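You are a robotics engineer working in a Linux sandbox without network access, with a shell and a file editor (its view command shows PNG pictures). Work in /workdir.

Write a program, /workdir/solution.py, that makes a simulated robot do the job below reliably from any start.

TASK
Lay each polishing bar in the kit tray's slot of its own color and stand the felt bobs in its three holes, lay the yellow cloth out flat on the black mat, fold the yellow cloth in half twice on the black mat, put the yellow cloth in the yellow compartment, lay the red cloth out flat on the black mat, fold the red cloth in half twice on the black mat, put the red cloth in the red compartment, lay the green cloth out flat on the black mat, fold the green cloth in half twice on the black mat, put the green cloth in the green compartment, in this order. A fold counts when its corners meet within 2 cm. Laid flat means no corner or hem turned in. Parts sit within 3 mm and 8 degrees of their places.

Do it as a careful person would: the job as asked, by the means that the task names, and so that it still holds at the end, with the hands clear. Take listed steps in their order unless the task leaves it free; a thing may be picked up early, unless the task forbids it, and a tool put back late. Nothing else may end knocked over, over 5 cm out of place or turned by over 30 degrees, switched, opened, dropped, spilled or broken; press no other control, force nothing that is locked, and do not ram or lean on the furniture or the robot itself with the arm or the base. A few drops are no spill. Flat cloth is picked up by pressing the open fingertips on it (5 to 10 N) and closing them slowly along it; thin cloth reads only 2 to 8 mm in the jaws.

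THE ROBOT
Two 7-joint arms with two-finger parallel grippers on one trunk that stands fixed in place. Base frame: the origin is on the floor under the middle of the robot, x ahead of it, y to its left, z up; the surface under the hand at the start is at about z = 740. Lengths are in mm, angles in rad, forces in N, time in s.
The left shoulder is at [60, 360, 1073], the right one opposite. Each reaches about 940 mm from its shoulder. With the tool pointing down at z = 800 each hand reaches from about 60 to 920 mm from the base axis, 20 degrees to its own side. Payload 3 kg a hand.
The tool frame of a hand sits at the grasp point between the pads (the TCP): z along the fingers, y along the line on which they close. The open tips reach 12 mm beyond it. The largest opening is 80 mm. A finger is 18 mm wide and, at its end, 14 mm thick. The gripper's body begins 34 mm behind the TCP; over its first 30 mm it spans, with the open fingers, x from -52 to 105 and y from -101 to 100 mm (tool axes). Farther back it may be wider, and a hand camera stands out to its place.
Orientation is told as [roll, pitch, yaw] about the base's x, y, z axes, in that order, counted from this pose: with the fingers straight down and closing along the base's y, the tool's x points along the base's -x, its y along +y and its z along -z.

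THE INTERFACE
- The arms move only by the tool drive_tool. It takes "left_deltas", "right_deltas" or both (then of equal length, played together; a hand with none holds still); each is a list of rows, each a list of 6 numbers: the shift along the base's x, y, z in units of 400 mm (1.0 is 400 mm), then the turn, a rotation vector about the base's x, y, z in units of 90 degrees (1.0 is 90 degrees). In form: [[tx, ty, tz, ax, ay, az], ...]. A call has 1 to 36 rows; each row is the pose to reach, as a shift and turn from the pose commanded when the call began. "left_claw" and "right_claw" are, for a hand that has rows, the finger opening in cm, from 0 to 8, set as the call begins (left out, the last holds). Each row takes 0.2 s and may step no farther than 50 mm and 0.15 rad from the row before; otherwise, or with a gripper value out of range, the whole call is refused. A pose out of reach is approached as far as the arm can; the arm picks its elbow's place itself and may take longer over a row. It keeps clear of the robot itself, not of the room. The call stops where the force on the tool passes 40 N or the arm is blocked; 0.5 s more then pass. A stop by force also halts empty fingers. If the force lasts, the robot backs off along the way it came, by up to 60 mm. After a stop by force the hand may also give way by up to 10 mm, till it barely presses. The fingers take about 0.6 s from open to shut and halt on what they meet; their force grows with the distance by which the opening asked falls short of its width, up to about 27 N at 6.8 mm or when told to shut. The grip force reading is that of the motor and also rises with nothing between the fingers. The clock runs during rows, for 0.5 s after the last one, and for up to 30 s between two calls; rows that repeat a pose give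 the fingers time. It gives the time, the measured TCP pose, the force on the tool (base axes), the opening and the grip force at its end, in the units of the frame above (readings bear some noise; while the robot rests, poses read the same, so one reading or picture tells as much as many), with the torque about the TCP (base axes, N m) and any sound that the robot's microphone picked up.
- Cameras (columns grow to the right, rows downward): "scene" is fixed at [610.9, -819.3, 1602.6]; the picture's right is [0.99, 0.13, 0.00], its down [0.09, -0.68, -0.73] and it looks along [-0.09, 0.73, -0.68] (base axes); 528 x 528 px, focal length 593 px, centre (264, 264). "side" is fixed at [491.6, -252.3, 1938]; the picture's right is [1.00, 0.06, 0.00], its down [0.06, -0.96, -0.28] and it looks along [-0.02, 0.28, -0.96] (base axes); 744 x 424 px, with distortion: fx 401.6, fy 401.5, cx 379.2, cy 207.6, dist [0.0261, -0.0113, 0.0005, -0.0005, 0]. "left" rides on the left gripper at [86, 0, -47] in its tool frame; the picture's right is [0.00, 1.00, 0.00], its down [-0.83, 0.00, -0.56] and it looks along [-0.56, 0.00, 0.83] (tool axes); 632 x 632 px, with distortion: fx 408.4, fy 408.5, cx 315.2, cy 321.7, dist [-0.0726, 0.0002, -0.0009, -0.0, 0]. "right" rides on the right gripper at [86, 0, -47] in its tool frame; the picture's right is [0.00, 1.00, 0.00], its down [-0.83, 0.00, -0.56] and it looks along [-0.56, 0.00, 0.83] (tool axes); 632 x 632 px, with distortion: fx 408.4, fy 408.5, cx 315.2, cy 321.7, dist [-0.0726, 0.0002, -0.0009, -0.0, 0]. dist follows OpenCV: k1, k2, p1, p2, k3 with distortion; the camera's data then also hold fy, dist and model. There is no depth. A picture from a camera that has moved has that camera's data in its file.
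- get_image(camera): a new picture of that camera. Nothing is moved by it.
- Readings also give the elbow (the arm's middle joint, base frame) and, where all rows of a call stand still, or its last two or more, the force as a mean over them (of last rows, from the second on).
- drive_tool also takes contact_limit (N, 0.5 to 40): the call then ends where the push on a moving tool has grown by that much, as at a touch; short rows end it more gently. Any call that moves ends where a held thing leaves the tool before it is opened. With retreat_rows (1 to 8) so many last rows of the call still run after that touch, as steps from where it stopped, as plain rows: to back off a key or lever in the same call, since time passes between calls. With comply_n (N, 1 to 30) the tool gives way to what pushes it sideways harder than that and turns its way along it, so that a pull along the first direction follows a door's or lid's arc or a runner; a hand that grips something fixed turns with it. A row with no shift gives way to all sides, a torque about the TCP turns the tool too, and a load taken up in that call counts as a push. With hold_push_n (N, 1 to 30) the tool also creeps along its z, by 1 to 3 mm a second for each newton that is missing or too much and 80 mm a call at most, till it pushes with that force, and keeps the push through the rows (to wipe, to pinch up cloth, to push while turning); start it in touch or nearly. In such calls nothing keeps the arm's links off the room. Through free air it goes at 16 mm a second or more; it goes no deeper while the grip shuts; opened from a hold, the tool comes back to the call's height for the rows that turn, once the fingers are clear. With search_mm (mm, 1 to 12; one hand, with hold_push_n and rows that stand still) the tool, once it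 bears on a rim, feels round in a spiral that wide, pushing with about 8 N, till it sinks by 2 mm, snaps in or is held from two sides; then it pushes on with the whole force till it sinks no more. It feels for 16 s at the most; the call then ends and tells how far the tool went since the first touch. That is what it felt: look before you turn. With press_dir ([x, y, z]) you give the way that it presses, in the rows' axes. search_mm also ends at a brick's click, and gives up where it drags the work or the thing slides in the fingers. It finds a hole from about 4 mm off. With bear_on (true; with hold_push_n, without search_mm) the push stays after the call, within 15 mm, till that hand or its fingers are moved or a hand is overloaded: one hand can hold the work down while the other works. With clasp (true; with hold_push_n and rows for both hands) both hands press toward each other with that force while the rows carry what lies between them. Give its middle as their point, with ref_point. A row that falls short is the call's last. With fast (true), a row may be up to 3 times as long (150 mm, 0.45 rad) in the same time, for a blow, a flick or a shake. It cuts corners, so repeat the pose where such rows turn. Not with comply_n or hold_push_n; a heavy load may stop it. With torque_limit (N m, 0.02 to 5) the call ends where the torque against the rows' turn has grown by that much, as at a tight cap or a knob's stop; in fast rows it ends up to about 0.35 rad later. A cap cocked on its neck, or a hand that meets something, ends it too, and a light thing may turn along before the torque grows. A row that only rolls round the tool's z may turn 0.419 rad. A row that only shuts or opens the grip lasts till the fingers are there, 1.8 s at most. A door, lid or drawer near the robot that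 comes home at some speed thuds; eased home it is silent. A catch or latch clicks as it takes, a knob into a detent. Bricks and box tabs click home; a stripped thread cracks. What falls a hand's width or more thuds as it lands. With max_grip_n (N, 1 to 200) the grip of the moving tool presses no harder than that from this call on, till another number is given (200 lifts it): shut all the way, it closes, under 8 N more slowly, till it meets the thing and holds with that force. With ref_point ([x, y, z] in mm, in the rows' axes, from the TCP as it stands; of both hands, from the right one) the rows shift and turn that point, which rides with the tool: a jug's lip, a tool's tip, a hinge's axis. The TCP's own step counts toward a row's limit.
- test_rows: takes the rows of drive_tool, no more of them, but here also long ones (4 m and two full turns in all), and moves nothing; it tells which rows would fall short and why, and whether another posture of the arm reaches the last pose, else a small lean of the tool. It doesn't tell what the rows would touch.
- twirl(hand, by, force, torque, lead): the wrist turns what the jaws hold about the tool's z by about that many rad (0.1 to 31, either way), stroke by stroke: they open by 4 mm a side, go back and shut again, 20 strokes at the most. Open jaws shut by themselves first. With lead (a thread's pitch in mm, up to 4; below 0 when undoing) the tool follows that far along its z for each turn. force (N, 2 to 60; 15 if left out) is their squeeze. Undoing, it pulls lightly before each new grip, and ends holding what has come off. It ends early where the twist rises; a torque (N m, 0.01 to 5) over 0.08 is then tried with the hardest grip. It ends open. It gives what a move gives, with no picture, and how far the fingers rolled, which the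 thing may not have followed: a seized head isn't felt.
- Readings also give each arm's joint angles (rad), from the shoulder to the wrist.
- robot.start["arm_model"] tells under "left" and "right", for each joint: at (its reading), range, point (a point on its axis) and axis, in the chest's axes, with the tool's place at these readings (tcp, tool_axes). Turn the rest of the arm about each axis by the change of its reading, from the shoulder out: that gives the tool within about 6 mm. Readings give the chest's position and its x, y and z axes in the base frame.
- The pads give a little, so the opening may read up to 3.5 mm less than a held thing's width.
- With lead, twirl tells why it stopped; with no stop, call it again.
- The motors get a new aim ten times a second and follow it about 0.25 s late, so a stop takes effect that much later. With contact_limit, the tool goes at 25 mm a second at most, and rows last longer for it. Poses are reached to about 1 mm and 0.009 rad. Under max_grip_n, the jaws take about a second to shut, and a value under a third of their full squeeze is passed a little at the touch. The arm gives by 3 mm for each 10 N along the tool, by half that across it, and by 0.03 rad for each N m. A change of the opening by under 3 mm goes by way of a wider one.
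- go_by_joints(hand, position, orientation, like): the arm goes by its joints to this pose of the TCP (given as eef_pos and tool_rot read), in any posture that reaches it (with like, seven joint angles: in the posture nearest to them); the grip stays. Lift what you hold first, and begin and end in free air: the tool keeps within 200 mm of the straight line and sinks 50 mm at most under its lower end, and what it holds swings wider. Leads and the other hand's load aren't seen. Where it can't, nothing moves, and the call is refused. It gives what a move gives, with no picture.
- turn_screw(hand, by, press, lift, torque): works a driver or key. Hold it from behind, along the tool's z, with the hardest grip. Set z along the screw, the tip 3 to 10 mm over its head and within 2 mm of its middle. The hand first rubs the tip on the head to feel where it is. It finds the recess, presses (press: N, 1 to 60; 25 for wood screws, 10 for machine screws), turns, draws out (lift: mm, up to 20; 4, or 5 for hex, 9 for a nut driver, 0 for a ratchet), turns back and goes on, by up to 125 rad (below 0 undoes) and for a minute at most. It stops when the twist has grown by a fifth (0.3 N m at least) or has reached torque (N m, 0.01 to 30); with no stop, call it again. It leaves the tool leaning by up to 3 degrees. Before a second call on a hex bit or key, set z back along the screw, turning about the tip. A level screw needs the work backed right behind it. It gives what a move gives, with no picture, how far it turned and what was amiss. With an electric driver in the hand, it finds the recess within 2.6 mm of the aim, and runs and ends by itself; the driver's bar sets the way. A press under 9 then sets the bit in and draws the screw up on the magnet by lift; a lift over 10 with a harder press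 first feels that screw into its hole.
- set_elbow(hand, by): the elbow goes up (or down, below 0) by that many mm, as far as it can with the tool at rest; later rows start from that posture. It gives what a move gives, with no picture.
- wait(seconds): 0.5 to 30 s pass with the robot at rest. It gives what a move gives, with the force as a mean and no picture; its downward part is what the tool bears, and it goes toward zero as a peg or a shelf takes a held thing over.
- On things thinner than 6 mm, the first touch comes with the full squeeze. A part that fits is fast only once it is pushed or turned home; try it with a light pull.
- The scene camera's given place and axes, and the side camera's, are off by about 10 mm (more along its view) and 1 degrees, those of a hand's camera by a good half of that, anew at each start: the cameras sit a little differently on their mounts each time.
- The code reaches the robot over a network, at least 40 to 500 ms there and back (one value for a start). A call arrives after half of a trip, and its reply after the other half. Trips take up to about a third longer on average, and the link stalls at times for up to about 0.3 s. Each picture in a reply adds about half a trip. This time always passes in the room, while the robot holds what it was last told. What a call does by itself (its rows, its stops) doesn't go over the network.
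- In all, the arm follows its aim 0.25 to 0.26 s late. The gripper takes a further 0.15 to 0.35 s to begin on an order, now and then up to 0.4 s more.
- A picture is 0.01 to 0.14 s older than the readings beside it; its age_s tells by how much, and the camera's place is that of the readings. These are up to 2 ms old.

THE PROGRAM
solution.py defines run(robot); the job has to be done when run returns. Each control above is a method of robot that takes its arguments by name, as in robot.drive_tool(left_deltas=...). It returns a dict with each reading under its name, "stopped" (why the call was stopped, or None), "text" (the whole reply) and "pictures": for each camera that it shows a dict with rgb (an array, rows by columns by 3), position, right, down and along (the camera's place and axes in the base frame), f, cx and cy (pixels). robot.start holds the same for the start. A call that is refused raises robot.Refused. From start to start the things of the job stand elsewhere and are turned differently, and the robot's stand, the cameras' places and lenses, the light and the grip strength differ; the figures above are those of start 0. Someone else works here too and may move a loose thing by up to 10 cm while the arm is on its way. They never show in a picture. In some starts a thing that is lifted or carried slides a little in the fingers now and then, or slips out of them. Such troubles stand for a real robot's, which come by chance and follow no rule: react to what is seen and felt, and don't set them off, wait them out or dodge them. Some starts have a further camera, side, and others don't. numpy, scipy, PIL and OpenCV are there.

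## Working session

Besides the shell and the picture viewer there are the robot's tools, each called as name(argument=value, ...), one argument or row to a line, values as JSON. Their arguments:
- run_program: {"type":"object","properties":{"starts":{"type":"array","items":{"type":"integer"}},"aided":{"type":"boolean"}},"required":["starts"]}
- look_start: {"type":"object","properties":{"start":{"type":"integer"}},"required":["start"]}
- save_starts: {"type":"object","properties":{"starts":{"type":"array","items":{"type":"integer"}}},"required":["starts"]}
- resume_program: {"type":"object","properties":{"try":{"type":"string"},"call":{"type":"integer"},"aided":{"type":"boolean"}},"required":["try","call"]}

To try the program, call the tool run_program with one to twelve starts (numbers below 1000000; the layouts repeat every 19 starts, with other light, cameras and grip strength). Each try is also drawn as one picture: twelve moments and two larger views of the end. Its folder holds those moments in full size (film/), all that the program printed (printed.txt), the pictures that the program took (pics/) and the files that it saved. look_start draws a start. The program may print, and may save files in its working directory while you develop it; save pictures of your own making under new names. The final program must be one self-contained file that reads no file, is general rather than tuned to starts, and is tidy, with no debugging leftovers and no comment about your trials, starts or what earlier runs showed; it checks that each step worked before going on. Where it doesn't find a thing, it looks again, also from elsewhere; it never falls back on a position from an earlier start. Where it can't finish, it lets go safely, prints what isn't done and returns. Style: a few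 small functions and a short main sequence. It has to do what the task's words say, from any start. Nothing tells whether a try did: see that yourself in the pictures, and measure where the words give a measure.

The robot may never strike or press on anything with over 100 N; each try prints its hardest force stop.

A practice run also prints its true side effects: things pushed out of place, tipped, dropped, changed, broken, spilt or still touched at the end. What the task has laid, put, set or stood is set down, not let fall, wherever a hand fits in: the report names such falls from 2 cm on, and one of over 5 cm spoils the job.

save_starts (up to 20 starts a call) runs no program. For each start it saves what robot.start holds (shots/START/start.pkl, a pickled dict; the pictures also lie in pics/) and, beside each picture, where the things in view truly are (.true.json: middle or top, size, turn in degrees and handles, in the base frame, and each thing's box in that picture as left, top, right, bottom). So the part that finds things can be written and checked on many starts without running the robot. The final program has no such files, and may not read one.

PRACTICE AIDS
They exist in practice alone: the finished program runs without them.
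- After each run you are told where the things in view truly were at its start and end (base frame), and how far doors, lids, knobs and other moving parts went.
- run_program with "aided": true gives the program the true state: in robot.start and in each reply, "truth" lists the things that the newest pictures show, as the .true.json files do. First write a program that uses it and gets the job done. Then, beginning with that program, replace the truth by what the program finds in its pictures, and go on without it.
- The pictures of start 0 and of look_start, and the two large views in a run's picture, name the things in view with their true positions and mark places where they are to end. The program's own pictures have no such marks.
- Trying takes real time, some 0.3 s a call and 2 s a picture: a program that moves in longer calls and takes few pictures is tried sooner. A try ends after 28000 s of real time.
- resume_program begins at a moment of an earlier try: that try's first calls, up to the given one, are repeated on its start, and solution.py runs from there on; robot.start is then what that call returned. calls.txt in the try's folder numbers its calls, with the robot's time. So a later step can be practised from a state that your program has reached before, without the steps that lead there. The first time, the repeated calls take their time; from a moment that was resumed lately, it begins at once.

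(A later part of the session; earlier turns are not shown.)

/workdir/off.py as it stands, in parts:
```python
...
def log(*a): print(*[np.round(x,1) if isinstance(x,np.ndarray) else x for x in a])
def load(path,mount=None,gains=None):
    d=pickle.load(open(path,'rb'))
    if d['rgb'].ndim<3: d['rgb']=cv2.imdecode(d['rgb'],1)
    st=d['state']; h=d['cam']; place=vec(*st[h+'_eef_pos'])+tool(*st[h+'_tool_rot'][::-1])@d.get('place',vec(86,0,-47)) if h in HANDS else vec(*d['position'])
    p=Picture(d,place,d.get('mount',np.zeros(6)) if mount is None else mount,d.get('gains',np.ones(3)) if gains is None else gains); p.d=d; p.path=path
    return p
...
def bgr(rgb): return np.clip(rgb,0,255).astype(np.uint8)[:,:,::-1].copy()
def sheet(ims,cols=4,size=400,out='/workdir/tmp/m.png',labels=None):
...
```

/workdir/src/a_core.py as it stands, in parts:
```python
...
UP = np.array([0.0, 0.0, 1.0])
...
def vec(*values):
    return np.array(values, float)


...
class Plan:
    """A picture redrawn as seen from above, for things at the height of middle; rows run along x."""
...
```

```bash
cd /workdir && cat src/e_fold.py src/f_steps.py exp/e11.py dev.py off.py build.sh
```

```text
# ---------------------------------------------------------------- folding and putting away

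HALF_DROP = (CLOTH - PINCH) / 2  # each half hangs this deep from a pinch on the middle line
LIP = 9.0  # the lower half of the first fold stands out by this much, for the fingers to stand on
FOLD_YAW, FOLD_WAY, HEM_LEAN, HEM_SHIFT = -PI / 4, -1, 0.25, 0.0


def fold_once(rig, mat, colour, cloth):
    """Lift the cloth by the middles of its far and near hems and lay the two halves down as one."""
    across, points = heading(cloth.yaw(0)), {}
    for hand in HANDS:
        point, out = cloth.rim(sum(cloth.corners(SIDE[hand] * across)) / 2, SIDE[hand] * across)
        points[hand] = point - (INSET - 1) * out + FOLD_WAY * (LIP + 3) / 2 * np.cross(UP, across)
    yaw = bearing(points["left"] - points["right"]) - PI / 2
    pinch(rig, {hand: (point, outward(hand, yaw, -0.1)) for hand, point in points.items()}, mat[2])
    ahead, _ = lay(rig, mat - 66 * FOLD_WAY * heading(FOLD_YAW), FOLD_YAW, FOLD_WAY, held_span(rig) - 2, HALF_DROP, 0.1, slack=12)
    let_go(rig, HANDS, 22 * ahead)
    cloth = view_mat(rig, mat, colour)
    if not (cloth.fits(FOLD_YAW, (117, 134), (234, 258), 13) and cloth.lies_on(mat)):
        raise Trouble("the first fold is not neat")
    return cloth


def fold_again(rig, mat, colour, cloth):
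    """Lift the folded cloth by the middles of its crease and of its lip and lay the two halves down as one."""
    out = -FOLD_WAY * heading(cloth.yaw(FOLD_YAW))
    middle = cloth.middle - 2 * np.cross(UP, out)
    lip, out = cloth.rim(middle + CLOTH / 4 * out, out, 50)
    crease, yaw = cloth.rim(lip - CLOTH / 2 * out, -out, 40)[0], bearing(-out) - PI / 2
    toe = LIP / 2 - LAYER / np.tan(HEM_LEAN) + HEM_SHIFT  # from the lip's hem to the fingers' lowest edge
    pinch(rig, {"left": (crease + 9 * out, outward("left", yaw, -0.15)),
                "right": (lip - (toe + 9 * np.cos(HEM_LEAN) - TIP * np.sin(HEM_LEAN)) * out, outward("right", yaw, -HEM_LEAN))},
          mat[2] + LAYER / 2)
    peek(rig, 'Q')
    let_go(rig, HANDS, 22 * lay(rig, mat + vec(-50, 10, 0), 0, 1, held_span(rig), HALF_DROP, 0.2)[0])
    cloth = view_mat(rig, mat, colour)
    peek(rig, 'PACKET', cloth)
    cloth.fits(0, (0, 999), (0, 999), 99)
    _, length, width, _ = box_round(cloth.edge)
    if not (0.22 < cloth.share < 0.31 and length < 150 and width < 140):
        raise Trouble("the second fold is not neat")
    return cloth


def clamp_crease(rig, mat, cloth, opening=50, force=10):
    """Close the right hand over the packet's far crease, the finger on top standing still; tells if all layers are held."""
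    ahead = heading(cloth.yaw(0))
    edge, out = cloth.rim(sum(cloth.corners(ahead)) / 2, ahead)
    first = edge - (opening / 2 - 4) * out

    def pose(gap):
        roll = spin(min(4 * LAYER / (gap + 14), 0.22) * np.cross(UP, out))
        return at(first - (opening - max(gap, 8)) / 2 * out, rig.tcp("right")[2]), roll @ outward("right", bearing(out))

    touch(rig, {"right": pose(opening)}, mat[2] + 1, opening, force)
    for gap in np.linspace(opening, 0, 8)[1:]:
        rig.follow({"right": [pose(gap)]}, step=2.5, jaws=gap, hold_push_n=force)
    rig.stay(["right"], jaws=0)
    log('CLAMP', rig.width('right'))
    if rig.width("right") > 4.2:
        return True
    rig.stay(["right"], jaws=opening, hold_push_n=5)
    lift(rig, ["right"], 60)
    return False


def put_away(rig, mat, colour, cloth):
    """Lift the packet by its crease and lay it into its compartment."""
    floor = find_tray(rig, "right", mat).floors[colour]
    for _ in range(3):
        if clamp_crease(rig, mat, cloth):
            break
        cloth = view_mat(rig, mat, colour)
    else:
        raise Trouble("the fingers missed the folded cloth")
    depth, tail = 78, floor - vec(70, 0, 0)
    lift(rig, ["right"], 25)
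    high = rig.tcp("right") + vec(-40, 0, depth + 60)
    rig.move({"right": [(high, outward("right")), (at(tail, high[2]), None)]}, step=25, ease=True, rest=2)
    if rig.width("right") < 3:
        raise Trouble("the folded cloth slipped out of the fingers")
    rig.move({"right": [(tail + vec(0, 0, depth + TIP), None), (tail + vec(depth - 14, 0, 48), None),
                        (tail + vec(depth + 12, 0, 24), None)]}, step=15, ease=True)
    rig.stay(["right"], jaws=50)
    lift(rig, ["right"], 90)
    rig.go("right", *rig.viewpoint("right", floor, 330, tool(0, 0.55)), jaws=80, rest=1)
    plan = Plan(rig.look("right"), floor + 6 * UP, 100)
    inside = coloured(plan.rgb, colour)[55:145, 55:145] > 0
    log('STOWED', float(inside.mean()))
    if inside.mean() < 0.8:
        raise Trouble("the cloth does not lie in its compartment")


def pack_cloth(rig, mat, colour):
    cloth = lay_flat(rig, mat, find_tray(rig, "right", mat), colour)
    put_away(rig, mat, colour, fold_again(rig, mat, colour, fold_once(rig, mat, colour, cloth)))


# ---------------------------------------------------------------- the job

def free_hands(rig, mat):
    """Lay down on the mat whatever cloth the hands still hold, and bring both to rest."""
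    holders = [hand for hand in HANDS if 0.6 < rig.width(hand) < 12]
    lift(rig, HANDS, 15)
    for hand in HANDS:
        if hand not in holders:
            rig.stay([hand], jaws=50)
            park(rig, hand)
    if holders:
        height = max(mat[2] + 300, *(rig.tcp(hand)[2] for hand in holders))
        places = pair(mat, 0, 150 * (len(holders) - 1))
        rig.move({hand: [(at(rig.tcp(hand), height), None), (at(places[hand][0], height), outward(hand)),
                         (places[hand][0] + 45 * UP, None)] for hand in holders}, step=35, ease=True)
        let_go(rig, holders)
    for hand in HANDS:
        park(rig, hand)


def attempt(rig, mat, step, thing, tries):
    """Run a step until it works; tells whether it did."""
    for _ in range(tries):
        try:
            step(rig, mat, thing)
            return True
        except Trouble as trouble:
            print(f"{step.__name__} ({thing}): {trouble}")
            log('TROUBLE', step.__name__, thing, str(trouble)[:150])
        try:
            free_hands(rig, mat)
        except Trouble as trouble:
            print(f"clearing the hands: {trouble}")
            log('TROUBLE2', str(trouble)[:150])
            lift(rig, HANDS, 30)
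    return False
_b=Cloth.bluntness; NB=[0]
def _b2(self):
    v=_b(self); NB[0]+=1
    return v if NB[0]<4 else min(v,14)
Cloth.bluntness=_b2
_l=lay_anew
def lay_anew(*a): NB[0]=0; return _l(*a)
def run(robot):
    global FOLD_YAW,FOLD_WAY,HEM_LEAN,HEM_SHIFT
    robot=Spy(robot); rig=Rig(robot); w=which(robot); log('layout',w)
    try:
        mat=calibrate(rig); log('mat',mat)
        for c in BAR_COLOURS: log('DONE',c,attempt(rig,mat,lay_bar,c,3))
        for k in range(3): log('DONE',k,attempt(rig,mat,stand_bob,k,2))
        for i,c in enumerate(CELLS):
            if rig.state['t']>1250: break
            v=w+i; FOLD_YAW,FOLD_WAY=((-PI/4,-1),(PI/4,1))[v%3==2]; HEM_LEAN,HEM_SHIFT=((.25,0),(.25,2.5),(.32,0),(.17,2))[(w//2+i)%4]
            log('VARIANT',c,FOLD_WAY,HEM_LEAN,HEM_SHIFT)
            ok=False
            for k in range(3):
                if rig.state['t']>1450: break
                ok=attempt(rig,mat,pack_cloth,c,1)
                if ok: break
            log('DONE',c,ok)
            if not ok: break
        for h in HANDS: park(rig,h)
    except Exception: log(traceback.format_exc())


# ---------------------------------------------------------------- DEV
import time, pickle, traceback
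def log(*a):
    with open('log.txt','a') as f: print(*[str(np.round(x.astype(float),1).tolist()).replace(' ','') if isinstance(x,np.ndarray) else ('%.2f'%x if isinstance(x,float) else x) for x in a],file=f)
class Spy:
    def __init__(s,robot):
        s._r=robot; s.start=robot.start; s.Refused=robot.Refused; s.last=robot.start; s.n=0; s.k=0; s.t0=time.time()
    def _who(s):
        return '/'.join(f.name for f in traceback.extract_stack()[:-2] if f.name not in('drive','follow','move','go','stay','look','wait','run','<module>','_run','<lambda>','<dictcomp>','<listcomp>','attempt','pack_cloth','lay_flat') and f.filename==traceback.extract_stack()[-1].filename)[-48:]
    def drive_tool(s,**kw):
        L=s.last=s._r.drive_tool(**kw); hs=[h for h in HANDS if h+'_deltas' in kw]
        log('t%.0f'%L['t'],s._who(),'n%d'%len(kw[hs[0]+'_deltas']),*['%s%s F%s w%s g%.0f'%(h[0],str(np.round(L[h+'_eef_pos'],1).tolist()).replace(' ',''),str(np.round(L[h+'_wrist_force']).astype(int).tolist()).replace(' ',''),L[h+'_width'],L[h+'_grip_force'])+(' T%s'%str(np.round(100*np.array(L[h+'_ft_torque'])@tool(*L[h+'_tool_rot'][::-1])).astype(int).tolist()[:2]).replace(' ','') if 'hold_push_n' in kw else '') for h in hs],(L['stopped'] or '')[:100],*[l[:200] for l in L['text'].split('\n') if not l.startswith(('left_','right_','left j','right j','t:','chest','stopped','stops so'))])
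        return L
    def wait(s,**kw):
        s.last=s._r.wait(**kw); return s.last
    def test_rows(s,**kw):
        r=s._r.test_rows(**kw); log('test',r['text'][:200]); return r
    def get_image(s,camera):
        r=s._r.get_image(camera=camera); s.n+=1
        p=dict(r['pictures'][camera]); p['truth']=r.get('truth'); p['state']={k:v for k,v in s.last.items() if k not in('pictures','truth','text')}; p['cam']=camera; p['who']=s._who()
        p['rgb']=cv2.imencode('.png',p['rgb'])[1]
        if RIG and camera in HANDS: p['mount']=RIG[0].mount[camera]; p['gains']=RIG[0].gains[camera]; p['place']=RIG[0].camera[camera][0]
        pickle.dump(p,open('s%03d.pkl'%s.n,'wb')); log('  pic',s.n,camera,p['who'])
        return r
    def __getattr__(s,k): return getattr(s._r,k)
RIG=[]
_init=Rig.__init__
def _init2(self,robot):
    _init(self,robot); RIG[:]=[self]
Rig.__init__=_init2
def seed(robot):
    return int(abs(robot.start['left_eef_pos'][0])*10)
def which(robot):
    return min(IDS,key=lambda s:abs(IDS[s]-robot.start['left_eef_pos'][0]))
IDS={0: 564.2, 1: 460.8, 2: 507.4, 3: 591.9, 4: 500.1, 5: 537.1, 6: 498.7, 7: 587.8, 8: 592.0, 9: 498.0, 10: 444.6, 11: 512.4, 12: 453.9, 13: 481.7, 14: 437.4, 15: 452.8, 16: 461.4, 17: 487.4, 18: 426.4}

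def truth(rig,name):
    T=[t for t in rig.robot.last.get('truth') or [] if name in t['name'] and 'centre' in t]
    return ' '.join('%s%s/%s/%s'%(t['name'][:2],[int(x) for x in t['centre']],int(t.get('yaw',0)),t.get('tilt')) for t in T).replace(', ',',')
def peek(rig,tag,cloth=None):
    if tag in('HELD','RESULT'):
        h='left' if rig.tcp('left')[2]<rig.tcp('right')[2] else 'right'
        if rig.robot.start.get('truth') is not None:
            r=rig.robot.get_image(camera=h); rig.robot.last=dict(rig.robot.last,truth=r.get('truth')); log(tag,rig.tcp(h),truth(rig,'polishing bar' if h=='left' else 'bob'))
    if tag=='Q':
        lift(rig,HANDS,35); rig.look('right')
    if tag=='PACKET':
        for c,t in zip(cloth.corners(vec(-1,0,0))[::-1][:1],(-PI/4,)):
            rig.go('right',*rig.viewpoint('right',c+vec(10,25,0),175,outward('right',t,-.1)),jaws=80,rest=1); rig.look('right')
"""offline helpers"""
import glob, pickle, os
exec(''.join(open(f).read() for f in sorted(glob.glob('/workdir/src/[a-y]_*.py'))),globals())
def log(*a): print(*[np.round(x,1) if isinstance(x,np.ndarray) else x for x in a])
def load(path,mount=None,gains=None):
    d=pickle.load(open(path,'rb'))
    if d['rgb'].ndim<3: d['rgb']=cv2.imdecode(d['rgb'],1)
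    st=d['state']; h=d['cam']; place=vec(*st[h+'_eef_pos'])+tool(*st[h+'_tool_rot'][::-1])@d.get('place',vec(86,0,-47)) if h in HANDS else vec(*d['position'])
    p=Picture(d,place,d.get('mount',np.zeros(6)) if mount is None else mount,d.get('gains',np.ones(3)) if gains is None else gains); p.d=d; p.path=path
    return p
def pics(run,who=None):
    out=[]
    for f in sorted(glob.glob(f'/workdir/runs/{run}/s[0-9]*.pkl')):
        d=pickle.load(open(f,'rb'))
        if who is None or who in d.get('who',''): out.append(load(f))
    return out
def bgr(rgb): return np.clip(rgb,0,255).astype(np.uint8)[:,:,::-1].copy()
def sheet(ims,cols=4,size=400,out='/workdir/tmp/m.png',labels=None):
    o=[]
    for i,im in enumerate(ims):
        h,w=im.shape[:2]; s=size/max(h,w); im=cv2.resize(im,(int(w*s),int(h*s)),interpolation=cv2.INTER_AREA if s<1 else cv2.INTER_CUBIC)
        c=np.zeros((size,size,3),np.uint8); c[:im.shape[0],:im.shape[1]]=im
        if labels: cv2.putText(c,str(labels[i]),(3,14),0,.5,(255,0,255),1)
        o.append(c)
    while len(o)%cols: o.append(o[0]*0)
    cv2.imwrite(out,np.vstack([np.hstack(o[i:i+cols]) for i in range(0,len(o),cols)]))

def hsv(rgb):
    hue, saturation, value = cv2.split(cv2.cvtColor(cv2.GaussianBlur(rgb, (0, 0), 0.8), cv2.COLOR_RGB2HSV))
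    return np.where(hue > 240, hue - 360, hue), saturation, value
#!/bin/bash
# build.sh EXPERIMENT.py -> solution.py with dev helpers;  build.sh -> final
cd /workdir
if [ -z "$1" ]; then cat src/[a-z]_*.py > solution.py; else cat src/[a-y]_*.py dev.py "$1" > solution.py; fi
python3 -m py_compile solution.py && wc -l solution.py
```

```bash
cd /workdir && cat src/c_parts.py; for s in 0 2 3 4 5 6 7 8 15 17 20 30; do echo "=== $s"; grep -E "^(CLOTH|VARIANT|TROUBLE|CLAMP|STOWED|   QUAD|   blunt)|pic .*(view_mat|peek)" runs/020_start$s/log.txt | grep -v "stand_bob\|lay_bar\|transfer" | awk '/pic/{printf "p%s ", $2; next} /^CLOTH/{printf "%s[%.0fx%.0f] ", $2,$4,$5; next} /QUAD/{printf "Q%s s%s ", $2,$NF; next} /blunt/{printf "b%s ",$2; next} {print ""; print "  >>" $0}' | cut -c1-700; done | head -150
```

```text
# ---------------------------------------------------------------- getting about

REST_JOINTS = vec(-0.1, -0.5, 0, 2.6, 0, 1.1, -1.7)
SURVEY = ((0, 0, 380), (0, 0, 480), (-60, 170, 450), (-60, -170, 450), (-200, 0, 450), (-100, -400, 450))  # dx, dy, distance


def overreach(hand, point):
    """How far beyond the easy reach of an upright tool a point on the table lies."""
    return np.linalg.norm(point[..., :2] - vec(60, SIDE[hand] * 360), axis=-1) - 780


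def park(rig, hand):
    """Send a hand to its rest and untwist its arm."""
    point, axes = rest_pose(hand)
    if norm(rig.tcp(hand) - point) > 10:
        rig.move({hand: [(at(rig.tcp(hand), max(rig.tcp(hand)[2], 900)), None), (point, axes)]})
    if np.abs(rig.state[hand + "_joint angles"] - REST_JOINTS).max() > 0.7:
        try:
            rig.state = rig.robot.go_by_joints(hand=hand, position=point.tolist(),
                                               orientation=[0, 0, -SIDE[hand] * PI / 2], like=REST_JOINTS.tolist())
        except rig.robot.Refused:
            print(f"the {hand} arm stays as it is bent")


def travel(rig, hand, point, axes, clear=890, **options):
    """Go there by way of a height that clears everything on the table."""
    here, way = rig.tcp(hand), []
    if norm((point - here)[:2]) > 30:
        way = [(at(end, clear), turned) for end, turned in ((here, None), (point, axes)) if end[2] < clear]
    rig.move({hand: way + [(point, axes)]}, **options)


def lift(rig, hands, height):
    """Raise the hands, also where leaving the surface jolts them."""
    goals = {hand: [(rig.tcp(hand) + height * UP, None)] for hand in hands}
    for _ in range(3):
        if not rig.follow(goals, step=20):
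            return


def survey(rig, hand, near, find, what):
    """Look for something from one place after another; find takes the picture and the point looked at."""
    park(rig, OTHER[hand])
    for dx, dy, distance in SURVEY:
        target = near + vec(dx, dy, 0)
        axes = tool(0, np.interp(target[0], [520, 720], [0.45, 0.1]))
        travel(rig, hand, *rig.viewpoint(hand, target, distance, axes), rest=1)
        found = find(rig.look(hand), target)
        if found:
            return found
    raise Trouble(f"{what} is not in sight")


# ---------------------------------------------------------------- bars and bobs

Kind = namedtuple("Kind", "hand length width height grip sink lift")  # grip: the TCP's depth below the top
BAR = Kind("left", 90.0, 28.0, 24.0, -1.5, 11.0, 45.0)
BOB = Kind("right", 18.0, 18.0, 52.0, 8.0, 20.0, 70.0)
BAR_COLOURS = ("blue", "brown", "white")
TRAY_HEIGHT, TRAY_FLOOR, BOB_TOP = 34.0, 6.0, 58.0
SLOT_PITCH, MARK_TO_SLOT, CELL = 52.0, 63.0, 166.0
CELLS = {"yellow": (-1, 0), "red": (-1, -1), "green": (0, -1)}  # counted from the cell with the slots


class Tray:
    """The kit tray, known from the coloured mark before each slot."""

    def __init__(self, marks):
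        self.yaw = wrap(box_round(np.array(list(marks.values())))[3] + PI / 2, PI)
        ahead, across, row = heading(self.yaw), heading(self.yaw + PI / 2), np.mean(list(marks.values()), axis=0)
        self.insert = row + MARK_TO_SLOT * ahead
        self.seats = {colour: self.insert + across * SLOT_PITCH * round((mark - row) @ across / SLOT_PITCH)
                      for colour, mark in marks.items()}
        self.seats.update({hole: self.insert + MARK_TO_SLOT * ahead + across * SLOT_PITCH * (hole - 1) for hole in range(3)})
        self.floors = {colour: self.insert + CELL * (i * ahead + j * across) + (TRAY_FLOOR - TRAY_HEIGHT) * UP
                       for colour, (i, j) in CELLS.items()}

    def offset(self, point):
        return (point - self.insert) @ spin(UP * self.yaw)

    def covers(self, point):
        return max(abs(self.offset(point)[:2] + CELL / 2)) < CELL + 5

    def seated(self, kind, seat, top):
        return norm(top - self.seats[seat] - (kind.height - kind.sink) * UP) < 4.5


def see_tray(picture, near):
    plan = Plan(picture, near, 200, 0.6)
    for marks in product(*([middle for middle, _ in faces(plan, colour, 25, 21, 3.5)] for colour in BAR_COLOURS)):
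        gaps = sorted(norm(a - b) for a, b in combinations(marks, 2))
        if np.allclose(gaps, vec(1, 1, 2) * SLOT_PITCH, atol=2.5):
            return Tray(dict(zip(BAR_COLOURS, marks)))
    return None


def find_tray(rig, hand, mat):
    return survey(rig, hand, mat + vec(110, -250, TRAY_HEIGHT - MAT_THICK), see_tray, "the tray")


def locate(rig, kind, colour, near, levels, wanted, what):
    """Top and bearing of the wanted parts, placed in space by two pictures; levels are the heights to try."""
    def tops(picture, target):
        return [face for z in levels for face in faces(Plan(picture, at(target, z), 250, 0.8), colour,
                                                       kind.length - 1, kind.width - 1, 3.2 + kind.length / 50)]

    def find(first, target):
        rig.go(kind.hand, rig.tcp(kind.hand) - vec(0, SIDE[kind.hand] * 130, 0), rest=1)
        second, found = rig.look(kind.hand), []
        for (a, yaw), (b, other_yaw) in product(tops(first, target), tops(second, target)):
            top, miss = meeting([first.eye, second.eye], [unit(a - first.eye), unit(b - second.eye)])
            if miss < 2 and abs(top[2] - a[2]) < 18 and wanted(top):
                log('  SEEN', what, top, a, b, miss)
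                found.append((top, (yaw + wrap(other_yaw, PI, yaw)) / 2))
        return sorted(found, key=lambda part: part[0][0])

    return survey(rig, kind.hand, near + vec(0, SIDE[kind.hand] * 65, 0), find, what)


def holds(rig, kind):
    return abs(rig.width(kind.hand) - kind.width + 2) < 4.5


def release(rig, kind):
    rig.stay([kind.hand], jaws=kind.width + 9)
    lift(rig, [kind.hand], 70)


def pick_up(rig, kind, top, yaw):
    """Close the fingers on the part whose top is there, leaning no more than the reach asks for."""
    hand, axes = kind.hand, tool(yaw, -np.clip(overreach(kind.hand, top) / 170, 0, 0.4))
    travel(rig, hand, top + (TIP + 9) * UP, axes, top[2] + 70, jaws=kind.width + 8, rest=2)
    rig.follow({hand: [(top - kind.grip * UP, axes)]}, contact_limit=6)
    if rig.tcp(hand)[2] < top[2] - kind.grip + 5:
        rig.stay([hand], jaws=0)
    if not holds(rig, kind):
        release(rig, kind)
        raise Trouble("the fingers missed the part")


def lower_into(rig, kind, place, axes):
    """Lower the held part, whose foot is at the rim when the TCP is at place, and feel it in to its full depth."""
    hand = kind.hand
    for spiral in (4, 7, 12):
        rig.go(hand, place + 6 * UP, axes, step=25, rest=2)
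        if not holds(rig, kind):
            raise Trouble("the part slipped out of the fingers")
        peek(rig, 'HELD')
        stopped = rig.follow({hand: [(place - (kind.sink + 6) * UP, axes)]}, contact_limit=3, step=4)
        log('  sunk', place - rig.tcp(hand))
        if stopped and rig.tcp(hand)[2] > place[2] - kind.sink + 2.5:
            rig.stay([hand], 2, hold_push_n=10, search_mm=spiral, press_dir=[0, 0, -1])
            log('  searched', spiral, place - rig.tcp(hand))
        if stopped and abs(rig.tcp(hand)[2] - place[2] + kind.sink) < 4:
            return
        rig.go(hand, at(rig.tcp(hand), place[2] + 6))
    raise Trouble("the part does not go in")


def transfer(rig, mat, tray, kind, top, yaw, seat):
    """Take the part at top to its seat in the tray; one that does not go in is put back."""
    hand = kind.hand
    pick_up(rig, kind, top, yaw)
    origin, first_axes = rig.tcp(hand), rig.axes(hand)
    grip = (origin - top) @ spin(UP * yaw) + kind.height * UP
    try:
        lift(rig, [hand], kind.lift)
        over = tray.insert + vec(-8, 0, grip[2] + 38)
        rig.go(hand, over, spin(UP * (tray.yaw - yaw)) @ first_axes, step=35, ease=True, rest=1)
        tray = see_tray(rig.look(hand), tray.insert) or find_tray(rig, hand, mat)
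        place, axes = tray.seats[seat] + spin(UP * tray.yaw) @ grip, spin(UP * (tray.yaw - yaw)) @ first_axes
        rig.go(hand, place + 36 * UP, axes, step=35)
        lower_into(rig, kind, place, axes)
    except Trouble:
        if holds(rig, kind):
            travel(rig, hand, origin + 24 * UP, first_axes, rest=2)
            rig.follow({hand: [(origin - 2 * UP, first_axes)]}, contact_limit=4)
        raise
    finally:
        release(rig, kind)
        peek(rig, 'RESULT')


def lay_bar(rig, mat, colour):
    tray, table = find_tray(rig, "left", mat), mat[2] - MAT_THICK

    def no_slot_floor(top):
        return top[2] > tray.insert[2] or max(abs(tray.offset(top)[:2])) > CELL / 2

    top, yaw = locate(rig, BAR, colour, at(mat + vec(220, -90, 0), table + BAR.height),
                      (table + BAR.height, tray.insert[2] + 18), no_slot_floor, f"the {colour} bar")[0]
    if not tray.seated(BAR, colour, top):
        transfer(rig, mat, tray, BAR, top, wrap(yaw, PI), colour)


def stand_bob(rig, mat, hole):
    tray, level = find_tray(rig, "right", mat), mat[2] - MAT_THICK + BOB_TOP

    def loose(top):
        return not any(tray.seated(BOB, other, top) for other in range(hole))

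    bobs = locate(rig, BOB, "white", at(mat + vec(270, -240, 0), level), (level,), loose, "a felt bob")
    if not any(tray.seated(BOB, hole, top) for top, _ in bobs):
        transfer(rig, mat, tray, BOB, bobs[0][0], 0.0, hole)
=== 0

  >>VARIANT yellow -1 0.25 0
p57 0.443[296x155] p58 0.763[252x211] p59 0.850[250x214] p60 1.010[250x247] Q[246.3,240.0,241.7,249.7] s13.94 p61 1.000[248x246] Q[246.2,240.7,240.3,247.2] s17.33 p62 1.003[250x248] Q[245.5,242.1,241.1,247.0] s16.72 p63 1.012[248x248] Q[242.0,243.4,245.3,247.2] s13.92 p64 0.906[250x219] p65 1.016[249x247] Q[244.6,243.7,243.8,246.1] s8.94 b[12.6,12.0,9.7,22.8] p66 1.014[249x248] Q[240.3,243.7,245.5,246.6] s9.31 p67 1.021[250x248] Q[243.7,244.7,244.7,246.9] s8.80 b[11.6,12.1,9.7,28.5] p68 1.017[249x247] Q[240.4,243.9,245.1,247.5] s9.63 
  >>TROUBLE pack_cloth yellow the cloth does not lie flat
p77 0.456[250x180] p78 0.848[242x237] p79 0.895[248x221] p80 1.010[247x247] Q[242.0,243.4,244.6,242.7] s5.73 b[14.1,10.7,10.6,12.0] p81 1.011[247x247] Q[241.7,243.5,244.9,242.1] s4.62 b[14.8,11.4,10.6,12.3] p82 0.529[258x129] Q[128.2,252.2,119.6,253.9] s17.97 
  >>TROUBLE pack_cloth yellow the first fold is not neat
p91 0.555[308x166] p92 0.788[248x201] p93 0.895[255x220] p94 1.005[247x247] Q[241.2,237.7,244.5,247.7] s5.24 b[10.6,10.6,9.8,12.2] p95 1.007[247x246] Q[243.5,239.9,241.5,246.0] s3.42 b[12.6,10.6,9.5,12.6] p96 0.518[252x126] Q[126.8,249.3,119.8,243.8] s4.71 p97 p98 0.323[166x152] p99 Q[193.0,188.7,114.1,118.0] s65.11 
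  >>TROUBLE pack_cloth yellow the second fold is not neat
=== 2

  >>VARIANT yellow 1 0.25 2.50
p58 0.515[240x224] 
  >>TROUBLE pack_cloth yellow stopped in row 14 (right hand): the held thing left the tool; the commanded pose is now the measured one

  >>TROUBLE2 stopped in row 5 (left hand): the held thing left the tool; the commanded pose is now the measured one

  >>TROUBLE pack_cloth yellow the tray is not in sight

  >>TROUBLE pack_cloth yellow the tray is not in sight
=== 3

  >>VARIANT yellow -1 0.25 2.50
p65 0.532[236x221] p66 0.793[254x200] p67 0.893[255x217] p68 1.013[251x246] Q[243.7,243.7,243.6,241.4] s3.43 b[13.6,9.4,9.8,11.5] p69 1.013[248x247] Q[242.0,242.2,244.3,243.7] s2.86 b[12.2,8.8,10.8,12.0] p70 0.510[247x125] Q[124.3,247.3,122.7,239.7] s6.36 p71 p72 0.298[175x131] p73 Q[123.3,162.3,123.8,122.9] s20.29 
  >>TROUBLE pack_cloth yellow the second fold is not neat
p82 0.578[246x235] p83 0.797[255x209] p84 0.847[248x218] p85 1.010[249x247] Q[243.0,243.5,243.8,241.9] s6.38 b[14.0,10.4,10.0,10.9] p86 1.020[248x247] Q[243.9,243.5,245.8,244.2] s5.01 b[12.1,10.2,10.6,12.5] p87 0.469[255x116] Q[116.4,244.8,111.0,244.7] s13.12 
  >>TROUBLE pack_cloth yellow the first fold is not neat
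p96 0.539[244x227] p97 0.805[249x204] p98 0.886[253x217] p99 1.001[248x245] Q[242.9,239.2,242.1,244.1] s4.67 b[12.8,14.0,10.7,13.2] p100 1.009[249x247] Q[239.7,240.6,244.7,247.2] s4.24 b[14.9,14.8,12.1,12.2] p101 0.502[258x123] Q[124.0,247.7,111.8,260.8] s21.46 
  >>TROUBLE pack_cloth yellow the first fold is not neat
=== 4

  >>VARIANT yellow -1 0.32 0
p55 0.558[238x229] p56 0.811[252x200] p57 0.882[252x218] p58 1.009[250x245] Q[241.3,241.1,243.4,245.8] s5.21 b[12.6,11.5,11.2,11.1] p59 1.010[248x248] Q[239.0,240.9,245.5,246.5] s9.99 p60 1.015[249x249] Q[240.4,241.3,245.8,247.1] s11.19 p61 1.012[249x247] Q[240.7,240.3,244.9,247.2] s10.19 p62 0.900[248x222] p63 1.020[249x248] Q[243.4,244.6,245.2,244.9] s10.07 p64 1.022[249x247] Q[245.5,242.5,244.1,247.2] s12.26 p65 1.027[250x248] Q[245.5,242.9,244.8,248.4] s12.84 p66 1.018[249x247] Q[242.1,241.3,244.2,248.7] s10.58 
  >>TROUBLE pack_cloth yellow the cloth does not lie flat
p75 0.444[319x159] p76 0.450[293x179] 
  >>TROUBLE pack_cloth yellow the cloth does not lie flat
p85 0.469[229x221] p86 0.778[249x201] p87 0.891[249x224] p88 1.008[249x246] Q[242.7,242.9,243.4,243.2] s7.79 b[12.6,11.8,12.8,20.8] p89 1.009[249x247] Q[243.3,244.4,240.3,242.7] s6.77 b[11.2,12.1,14.0,30.3] p90 1.014[249x248] Q[243.4,244.6,242.9,242.9] s7.76 b[12.6,11.2,14.2,29.7] p91 1.016[249x247] Q[241.8,242.8,243.5,245.6] s8.30 b[12.6,10.8,14.4,30.1] p92 0.519[252x125] Q[123.3,248.4,123.3,246.4] s5.99 p93 p94 0.302[158x156] p95 Q[192.7,200.0,101.9,120.1] s77.84 
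  >>TROUBLE pack_cloth yellow the second fold is not neat
=== 5

  >>VARIANT yellow 1 0.32 0
p62 0.497[318x166] p63 0.731[237x216] p64 0.867[242x225] p65 1.008[248x244] Q[243.8,241.8,244.6,242.7] s4.15 b[11.2,9.2,9.4,10.4] p66 1.007[247x245] Q[241.5,241.8,243.6,244.6] s4.71 b[12.4,10.0,9.3,10.2] p67 0.521[251x125] Q[122.4,247.6,122.3,249.6] s5.05 p68 p69 0.299[157x155] p70 Q[156.5,170.6,111.9,121.4] s31.66 
  >>TROUBLE pack_cloth yellow the second fold is not neat
p79 0.505[326x173] p80 0.401[333x135] 
  >>TROUBLE pack_cloth yellow the cloth does not lie flat
p89 0.459[298x154] p90 0.673[244x222] p91 0.790[242x224] p92 0.878[244x244] Q[239.4,220.5,236.3,210.1] s20.47 p93 0.851[250x218] p94 0.976[246x244] Q[240.0,240.5,242.6,239.2] s16.23 p95 0.980[248x244] Q[241.0,240.0,241.5,240.5] s16.43 p96 0.996[246x245] Q[241.2,242.8,241.0,244.2] s16.97 p97 0.994[247x245] Q[242.8,243.8,240.9,240.3] s14.71 
  >>TROUBLE pack_cloth yellow the cloth does not lie flat
=== 6

  >>VARIANT yellow -1 0.17 2
p68 0.482[237x207] p69 0.805[241x215] p70 0.874[254x216] p71 0.991[249x245] Q[237.0,237.9,245.3,243.5] s6.93 b[11.4,10.9,13.8,14.2] p72 0.994[247x246] Q[237.9,240.0,241.9,244.2] s4.74 b[13.5,12.4,12.6,12.8] p73 0.513[251x124] Q[123.7,249.2,119.3,246.0] s4.76 p74 p75 0.283[147x139] p76 Q[118.2,141.5,153.7,121.8] s25.75 
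  >>CLAMP 2.00
p78 0.257[143x131] 
  >>CLAMP 2.90
p79 0.250[139x139] 
  >>CLAMP 2.80
p80 0.238[143x133] 
  >>TROUBLE pack_cloth yellow the fingers missed the folded cloth
p89 0.456[238x208] p90 0.786[242x202] p91 0.890[252x219] p92 0.998[247x245] Q[240.0,242.1,243.4,242.2] s10.66 p93 1.001[247x245] Q[239.7,242.6,242.4,243.0] s10.41 p94 1.006[248x247] Q[240.6,240.7,244.5,245.0] s10.75 p95 1.004[248x247] Q[239.8,239.6,243.8,246.0] s9.85 p96 0.899[252x219] p97 1.011[248x247] Q[242.5,242.7,244.0,244.8] s10.17 p98 1.009[247x246] Q[242.0,242.9,242.8,244.5] s10.14 p99 1.013[247x247] Q[242.1,243.1,244.1,244.9] s10.54 p100 1.012[248x247] Q[243.1,242.8,242.7,245.0] s10.36 
  >>TROUBLE pack_cloth yellow the cloth does not lie flat
p109 0.294[288x121] p110 0.394[319x137] 
  >>TROUBLE pack_cloth yellow the cloth does not lie flat
=== 7

  >>VARIANT yellow -1 0.17 2
p55 0.469[245x202] p56 0.346[271x122] 
  >>TROUBLE pack_cloth yellow the cloth does not lie flat
p68 0.587[240x239] p69 0.632[245x195] p70 0.823[242x221] 
  >>TROUBLE pack_cloth yellow stopped in row 3 (right hand): the force on the tool passed its limit at 40 N (the readings are from after the stop); the commanded pose is now the me
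p79 0.484[336x160] p80 0.761[246x224] p81 0.849[248x218] p82 1.001[247x246] Q[243.5,239.4,243.7,243.9] s10.62 p83 1.008[247x247] Q[242.4,240.5,246.0,244.5] s11.10 p84 1.003[248x246] Q[241.1,242.2,244.5,242.1] s9.25 p85 1.005[247x246] Q[240.0,241.3,245.9,244.5] s10.24 p86 0.851[245x219] p87 1.009[248x246] Q[244.6,242.5,243.5,242.0] s9.34 p88 1.005[247x247] Q[240.9,243.2,244.7,241.5] s9.93 p89 1.014[249x248] Q[244.5,243.7,244.6,241.7] s9.06 p90 1.013[249x247] Q[244.3,241.6,244.4,243.0] s9.40 
  >>TROUBLE pack_cloth yellow the cloth does not lie flat
=== 8

  >>VARIANT yellow 1 0.25 0
p62 0.509[233x227] p63 0.785[258x201] p64 0.882[253x220] p65 0.999[252x246] Q[239.1,242.3,244.4,241.1] s4.83 b[16.5,12.1,10.4,10.9] p66 0.999[248x247] Q[239.8,244.4,241.6,240.9] s4.02 b[12.8,10.9,10.0,10.6] p67 0.523[253x126] Q[125.6,250.4,122.2,247.4] s10.44 p68 p69 0.320[190x132] p70 Q[117.1,143.1,133.0,237.5] s60.88 
  >>TROUBLE pack_cloth yellow the second fold is not neat
p79 0.500[240x217] p80 0.811[247x224] p81 0.887[255x217] p82 1.011[248x248] Q[242.6,240.8,242.8,247.8] s8.88 b[12.8,10.6,13.5,26.2] p83 1.016[250x248] Q[241.9,244.0,242.7,247.4] s9.01 p84 1.021[249x248] Q[244.7,245.0,242.6,246.2] s9.31 p85 1.021[248x248] Q[244.5,242.8,243.6,246.9] s9.46 p86 0.897[255x218] p87 1.015[248x247] Q[244.8,242.1,243.5,246.0] s9.74 p88 1.010[248x247] Q[243.1,243.3,242.4,244.0] s8.79 b[13.4,11.1,12.3,29.0] p89 1.019[248x248] Q[244.7,244.3,242.9,245.5] s9.71 p90 1.018[248x248] Q[242.2,243.4,245.3,245.9] s10.25 
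  >>TROUBLE pack_cloth yellow the cloth does not lie flat
p99 0.554[239x221] p100 0.632[242x199] p101 0.720[224x214] p102 0.682[232x199] 
  >>TROUBLE pack_cloth yellow the cloth does not lie flat
=== 15

  >>VARIANT yellow -1 0.17 2
p70 0.618[241x219] p71 0.764[253x200] p72 0.841[249x217] p73 0.979[247x246] Q[234.7,237.8,242.3,242.2] s10.94 p74 0.987[247x244] Q[235.5,239.2,242.2,243.4] s6.77 b[14.4,10.6,10.0,12.3] p75 0.501[250x126] Q[116.4,247.8,120.8,246.7] s9.53 
  >>TROUBLE pack_cloth yellow the first fold is not neat
p84 0.465[305x155] p85 0.777[244x200] p86 0.882[245x218] p87 1.003[247x245] Q[240.7,242.5,247.2,242.4] s7.70 b[11.4,10.6,15.4,14.2] p88 0.999[246x245] Q[236.2,242.4,247.9,242.1] s6.39 b[10.6,10.8,16.4,14.1] 
  >>TROUBLE pack_cloth yellow the hands do not get to the cloth
p97 0.470[302x161] p98 0.507[233x181] 
  >>TROUBLE pack_cloth yellow the cloth does not lie flat
=== 17

  >>VARIANT yellow 1 0.25 0
p57 0.544[251x218] p58 0.797[248x199] p59 0.881[251x219] p60 0.998[247x246] Q[237.9,241.6,245.0,240.7] s4.61 b[16.2,11.2,9.3,13.3] p61 1.002[247x246] Q[240.2,241.4,243.9,242.8] s4.34 b[10.7,11.8,9.3,12.7] p62 0.515[249x125] Q[123.0,245.1,123.0,246.6] s4.61 p63 p64 0.287[153x150] p65 Q[170.6,184.6,105.7,107.8] s51.14 
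  >>TROUBLE pack_cloth yellow the second fold is not neat

  >>TROUBLE pack_cloth yellow the fingers missed the hanging cloth
p85 0.560[250x205] p86 0.749[245x201] p87 0.834[245x217] p88 0.994[246x244] Q[240.0,241.3,244.8,240.7] s8.06 b[18.4,11.2,13.0,10.2] p89 0.987[246x243] Q[243.6,239.8,237.1,239.7] s11.43 p90 1.002[247x245] Q[241.4,241.9,244.6,241.5] s10.81 p91 0.994[246x245] Q[240.2,239.2,241.9,242.6] s8.74 b[26.8,10.7,12.8,10.6] p92 0.874[252x232] p93 1.000[248x245] Q[238.1,242.2,246.0,241.0] s7.42 b[24.8,11.4,12.8,11.5] p94 0.993[247x246] Q[238.5,242.9,241.1,240.0] s7.26 b[28.3,11.2,13.6,11.4] p95 1.007[248x247] Q[240.2,244.1,245.9,240.1] s7.30 b[27.6,10.4,12.3,10.9] p96 0.999[249x245] Q[242.2,241.3,239.1,241.7] s8.52 b[26.3,10.4,14.4,10.7] p97 0.509[249x125] Q[124.0,251.1,119.3,242.8] s7.57 p98 p99 0.298[19
  >>TROUBLE pack_cloth yellow the second fold is not neat
=== 20

  >>VARIANT yellow -1 0.25 0
p58 0.493[306x167] p59 0.554[244x187] p60 0.479[249x153] 
  >>TROUBLE pack_cloth yellow the cloth does not lie flat
p69 0.471[316x151] p70 0.822[239x233] p71 0.894[250x219] p72 1.016[249x247] Q[244.0,244.4,243.3,243.5] s7.46 b[13.2,12.8,10.8,19.2] p73 1.016[249x246] Q[240.9,245.0,244.6,244.2] s5.23 b[12.1,12.1,10.2,13.0] p74 0.506[246x126] Q[122.5,247.8,125.8,239.0] s11.40 p75 p76 0.280[139x138] p77 Q[125.7,144.8,128.7,118.2] s14.55 
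  >>CLAMP 3.10
p79 0.271[150x137] 
  >>CLAMP 8.00

  >>STOWED 1.00

  >>VARIANT red -1 0.25 2.50
p89 0.647[245x235] p90 0.882[256x218] p91 0.904[251x223] p92 1.035[250x248] Q[247.0,245.9,246.7,246.0] s5.70 b[10.6,12.7,10.6,14.5] p93 1.036[249x249] Q[247.1,245.9,247.4,245.2] s5.91 b[10.9,12.8,10.6,18.4] p94 1.038[249x249] Q[247.5,246.2,247.2,245.9] s5.72 b[10.7,12.2,10.6,15.6] p95 1.040[251x249] Q[247.1,245.4,246.9,247.5] s3.28 b[10.4,12.6,9.8,13.9] p96 0.527[254x126] Q[121.2,251.3,127.6,247.7] s4.99 
  >>TROUBLE pack_cloth red the hands do not get to the cloth
p105 0.545[244x218] p106 0.812[254x205] p107 0.899[256x220] p108 1.025[253x249] Q[243.1,244.7,244.2,247.0] s7.92 b[11.6,10.6,12.3,19.4] p109 1.027[252x250] Q[242.9,246.0,245.8,245.9] s6.77 b[12.1,11.4,10.9,12.6] p110 0.504[250x125] Q[124.1,246.5,118.4,245.4] s8.38 p111 p112 0.331[203x148] p113 Q[24.3,224.7,198.7,202.7] s52.62 
  >>TROUBLE pack_cloth red the second fold is not neat
p122 0.511[337x164] p123 0.829[252x217] p124 0.906[262x219] p125 1.021[252x248] Q[240.3,244.8,245.1,246.0] s7.08 b[12.0,9.9,10.9,10.6] p126 1.028[250x248] Q[238.6,245.6,247.4,248.1] s4.81 b[9.6,10.5,10.8,10.8] p127 0.469[258x115] Q[112.5,247.6,105.6,259.5] s9.38 
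  >>TROUBLE pack_cloth red the first fold is not neat
=== 30

  >>VARIANT yellow 1 0.25 2.50
p62 0.460[226x220] p63 0.883[244x239] p64 0.902[253x219] p65 1.018[249x248] Q[243.6,242.7,244.6,244.7] s3.09 b[14.0,11.4,10.9,11.2] p66 1.012[249x245] Q[245.0,244.1,241.4,242.5] s4.54 b[11.4,10.4,10.5,10.7] p67 0.501[251x126] Q[123.4,251.5,112.3,245.8] s9.89 
  >>TROUBLE pack_cloth yellow the first fold is not neat
p76 0.391[303x154] p77 0.462[218x200] 
  >>TROUBLE pack_cloth yellow the cloth does not lie flat
p86 0.511[246x224] p87 0.993[251x245] p88 0.891[258x218] p89 1.011[248x247] Q[244.5,244.2,242.4,244.0] s9.53 p90 1.019[249x247] Q[243.0,244.7,244.8,245.2] s9.25 p91 1.019[250x248] Q[242.9,245.3,244.6,244.3] s8.80 b[13.7,9.0,10.6,30.5] p92 1.025[250x248] Q[243.2,244.2,246.0,246.7] s9.66 p93 0.908[252x219] p94 1.026[251x248] Q[243.8,245.7,245.2,246.1] s8.33 b[12.0,9.4,10.1,28.4] p95 1.028[251x249] Q[242.2,244.5,246.6,249.2] s10.53 p96 1.023[250x248] Q[243.3,243.5,246.3,245.8] s9.52 p97 1.023[250x248] Q[242.3,245.3,245.5,245.9] s10.59 
  >>TROUBLE pack_cloth yellow the cloth does not lie flat
```

```bash
cd /workdir && cat > tmp/t1.py <<'EOF'
# top views: t1.py RUN cols size start:pic ...
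import sys; sys.path.insert(0,'/workdir')
from off import *
run=sys.argv[1]; cols=int(sys.argv[2]); size=int(sys.argv[3]); ims=[];lab=[]
for a in sys.argv[4:]:
    s,ps=a.split(':')
    mat=None
    for l in open(f'/workdir/runs/{run}_start{s}/log.txt'):
        if l.startswith('mat '): mat=vec(*eval(l[4:])); break
    for n in ps.split(','):
        p=load(f'/workdir/runs/{run}_start{s}/s{int(n):03d}.pkl')
        pl=Plan(p,mat+2*UP,175,0.5)
        im=bgr(pl.rgb)[::-1,::-1].copy()
        im=np.clip(im.astype(float)*(230/max(np.percentile(im,99),1)),0,255).astype(np.uint8)
        ims.append(im); lab.append(f'{s}:{n}')
sheet(ims,cols,size,labels=lab)
EOF
./py tmp/t1.py 020 5 330 0:58,59,60,63,68 4:57,58,59,61,66 6:90,91,92,95,100 7:80,81,82,85,90 30:87,88,89,92,97
```

```text
(no output)
```

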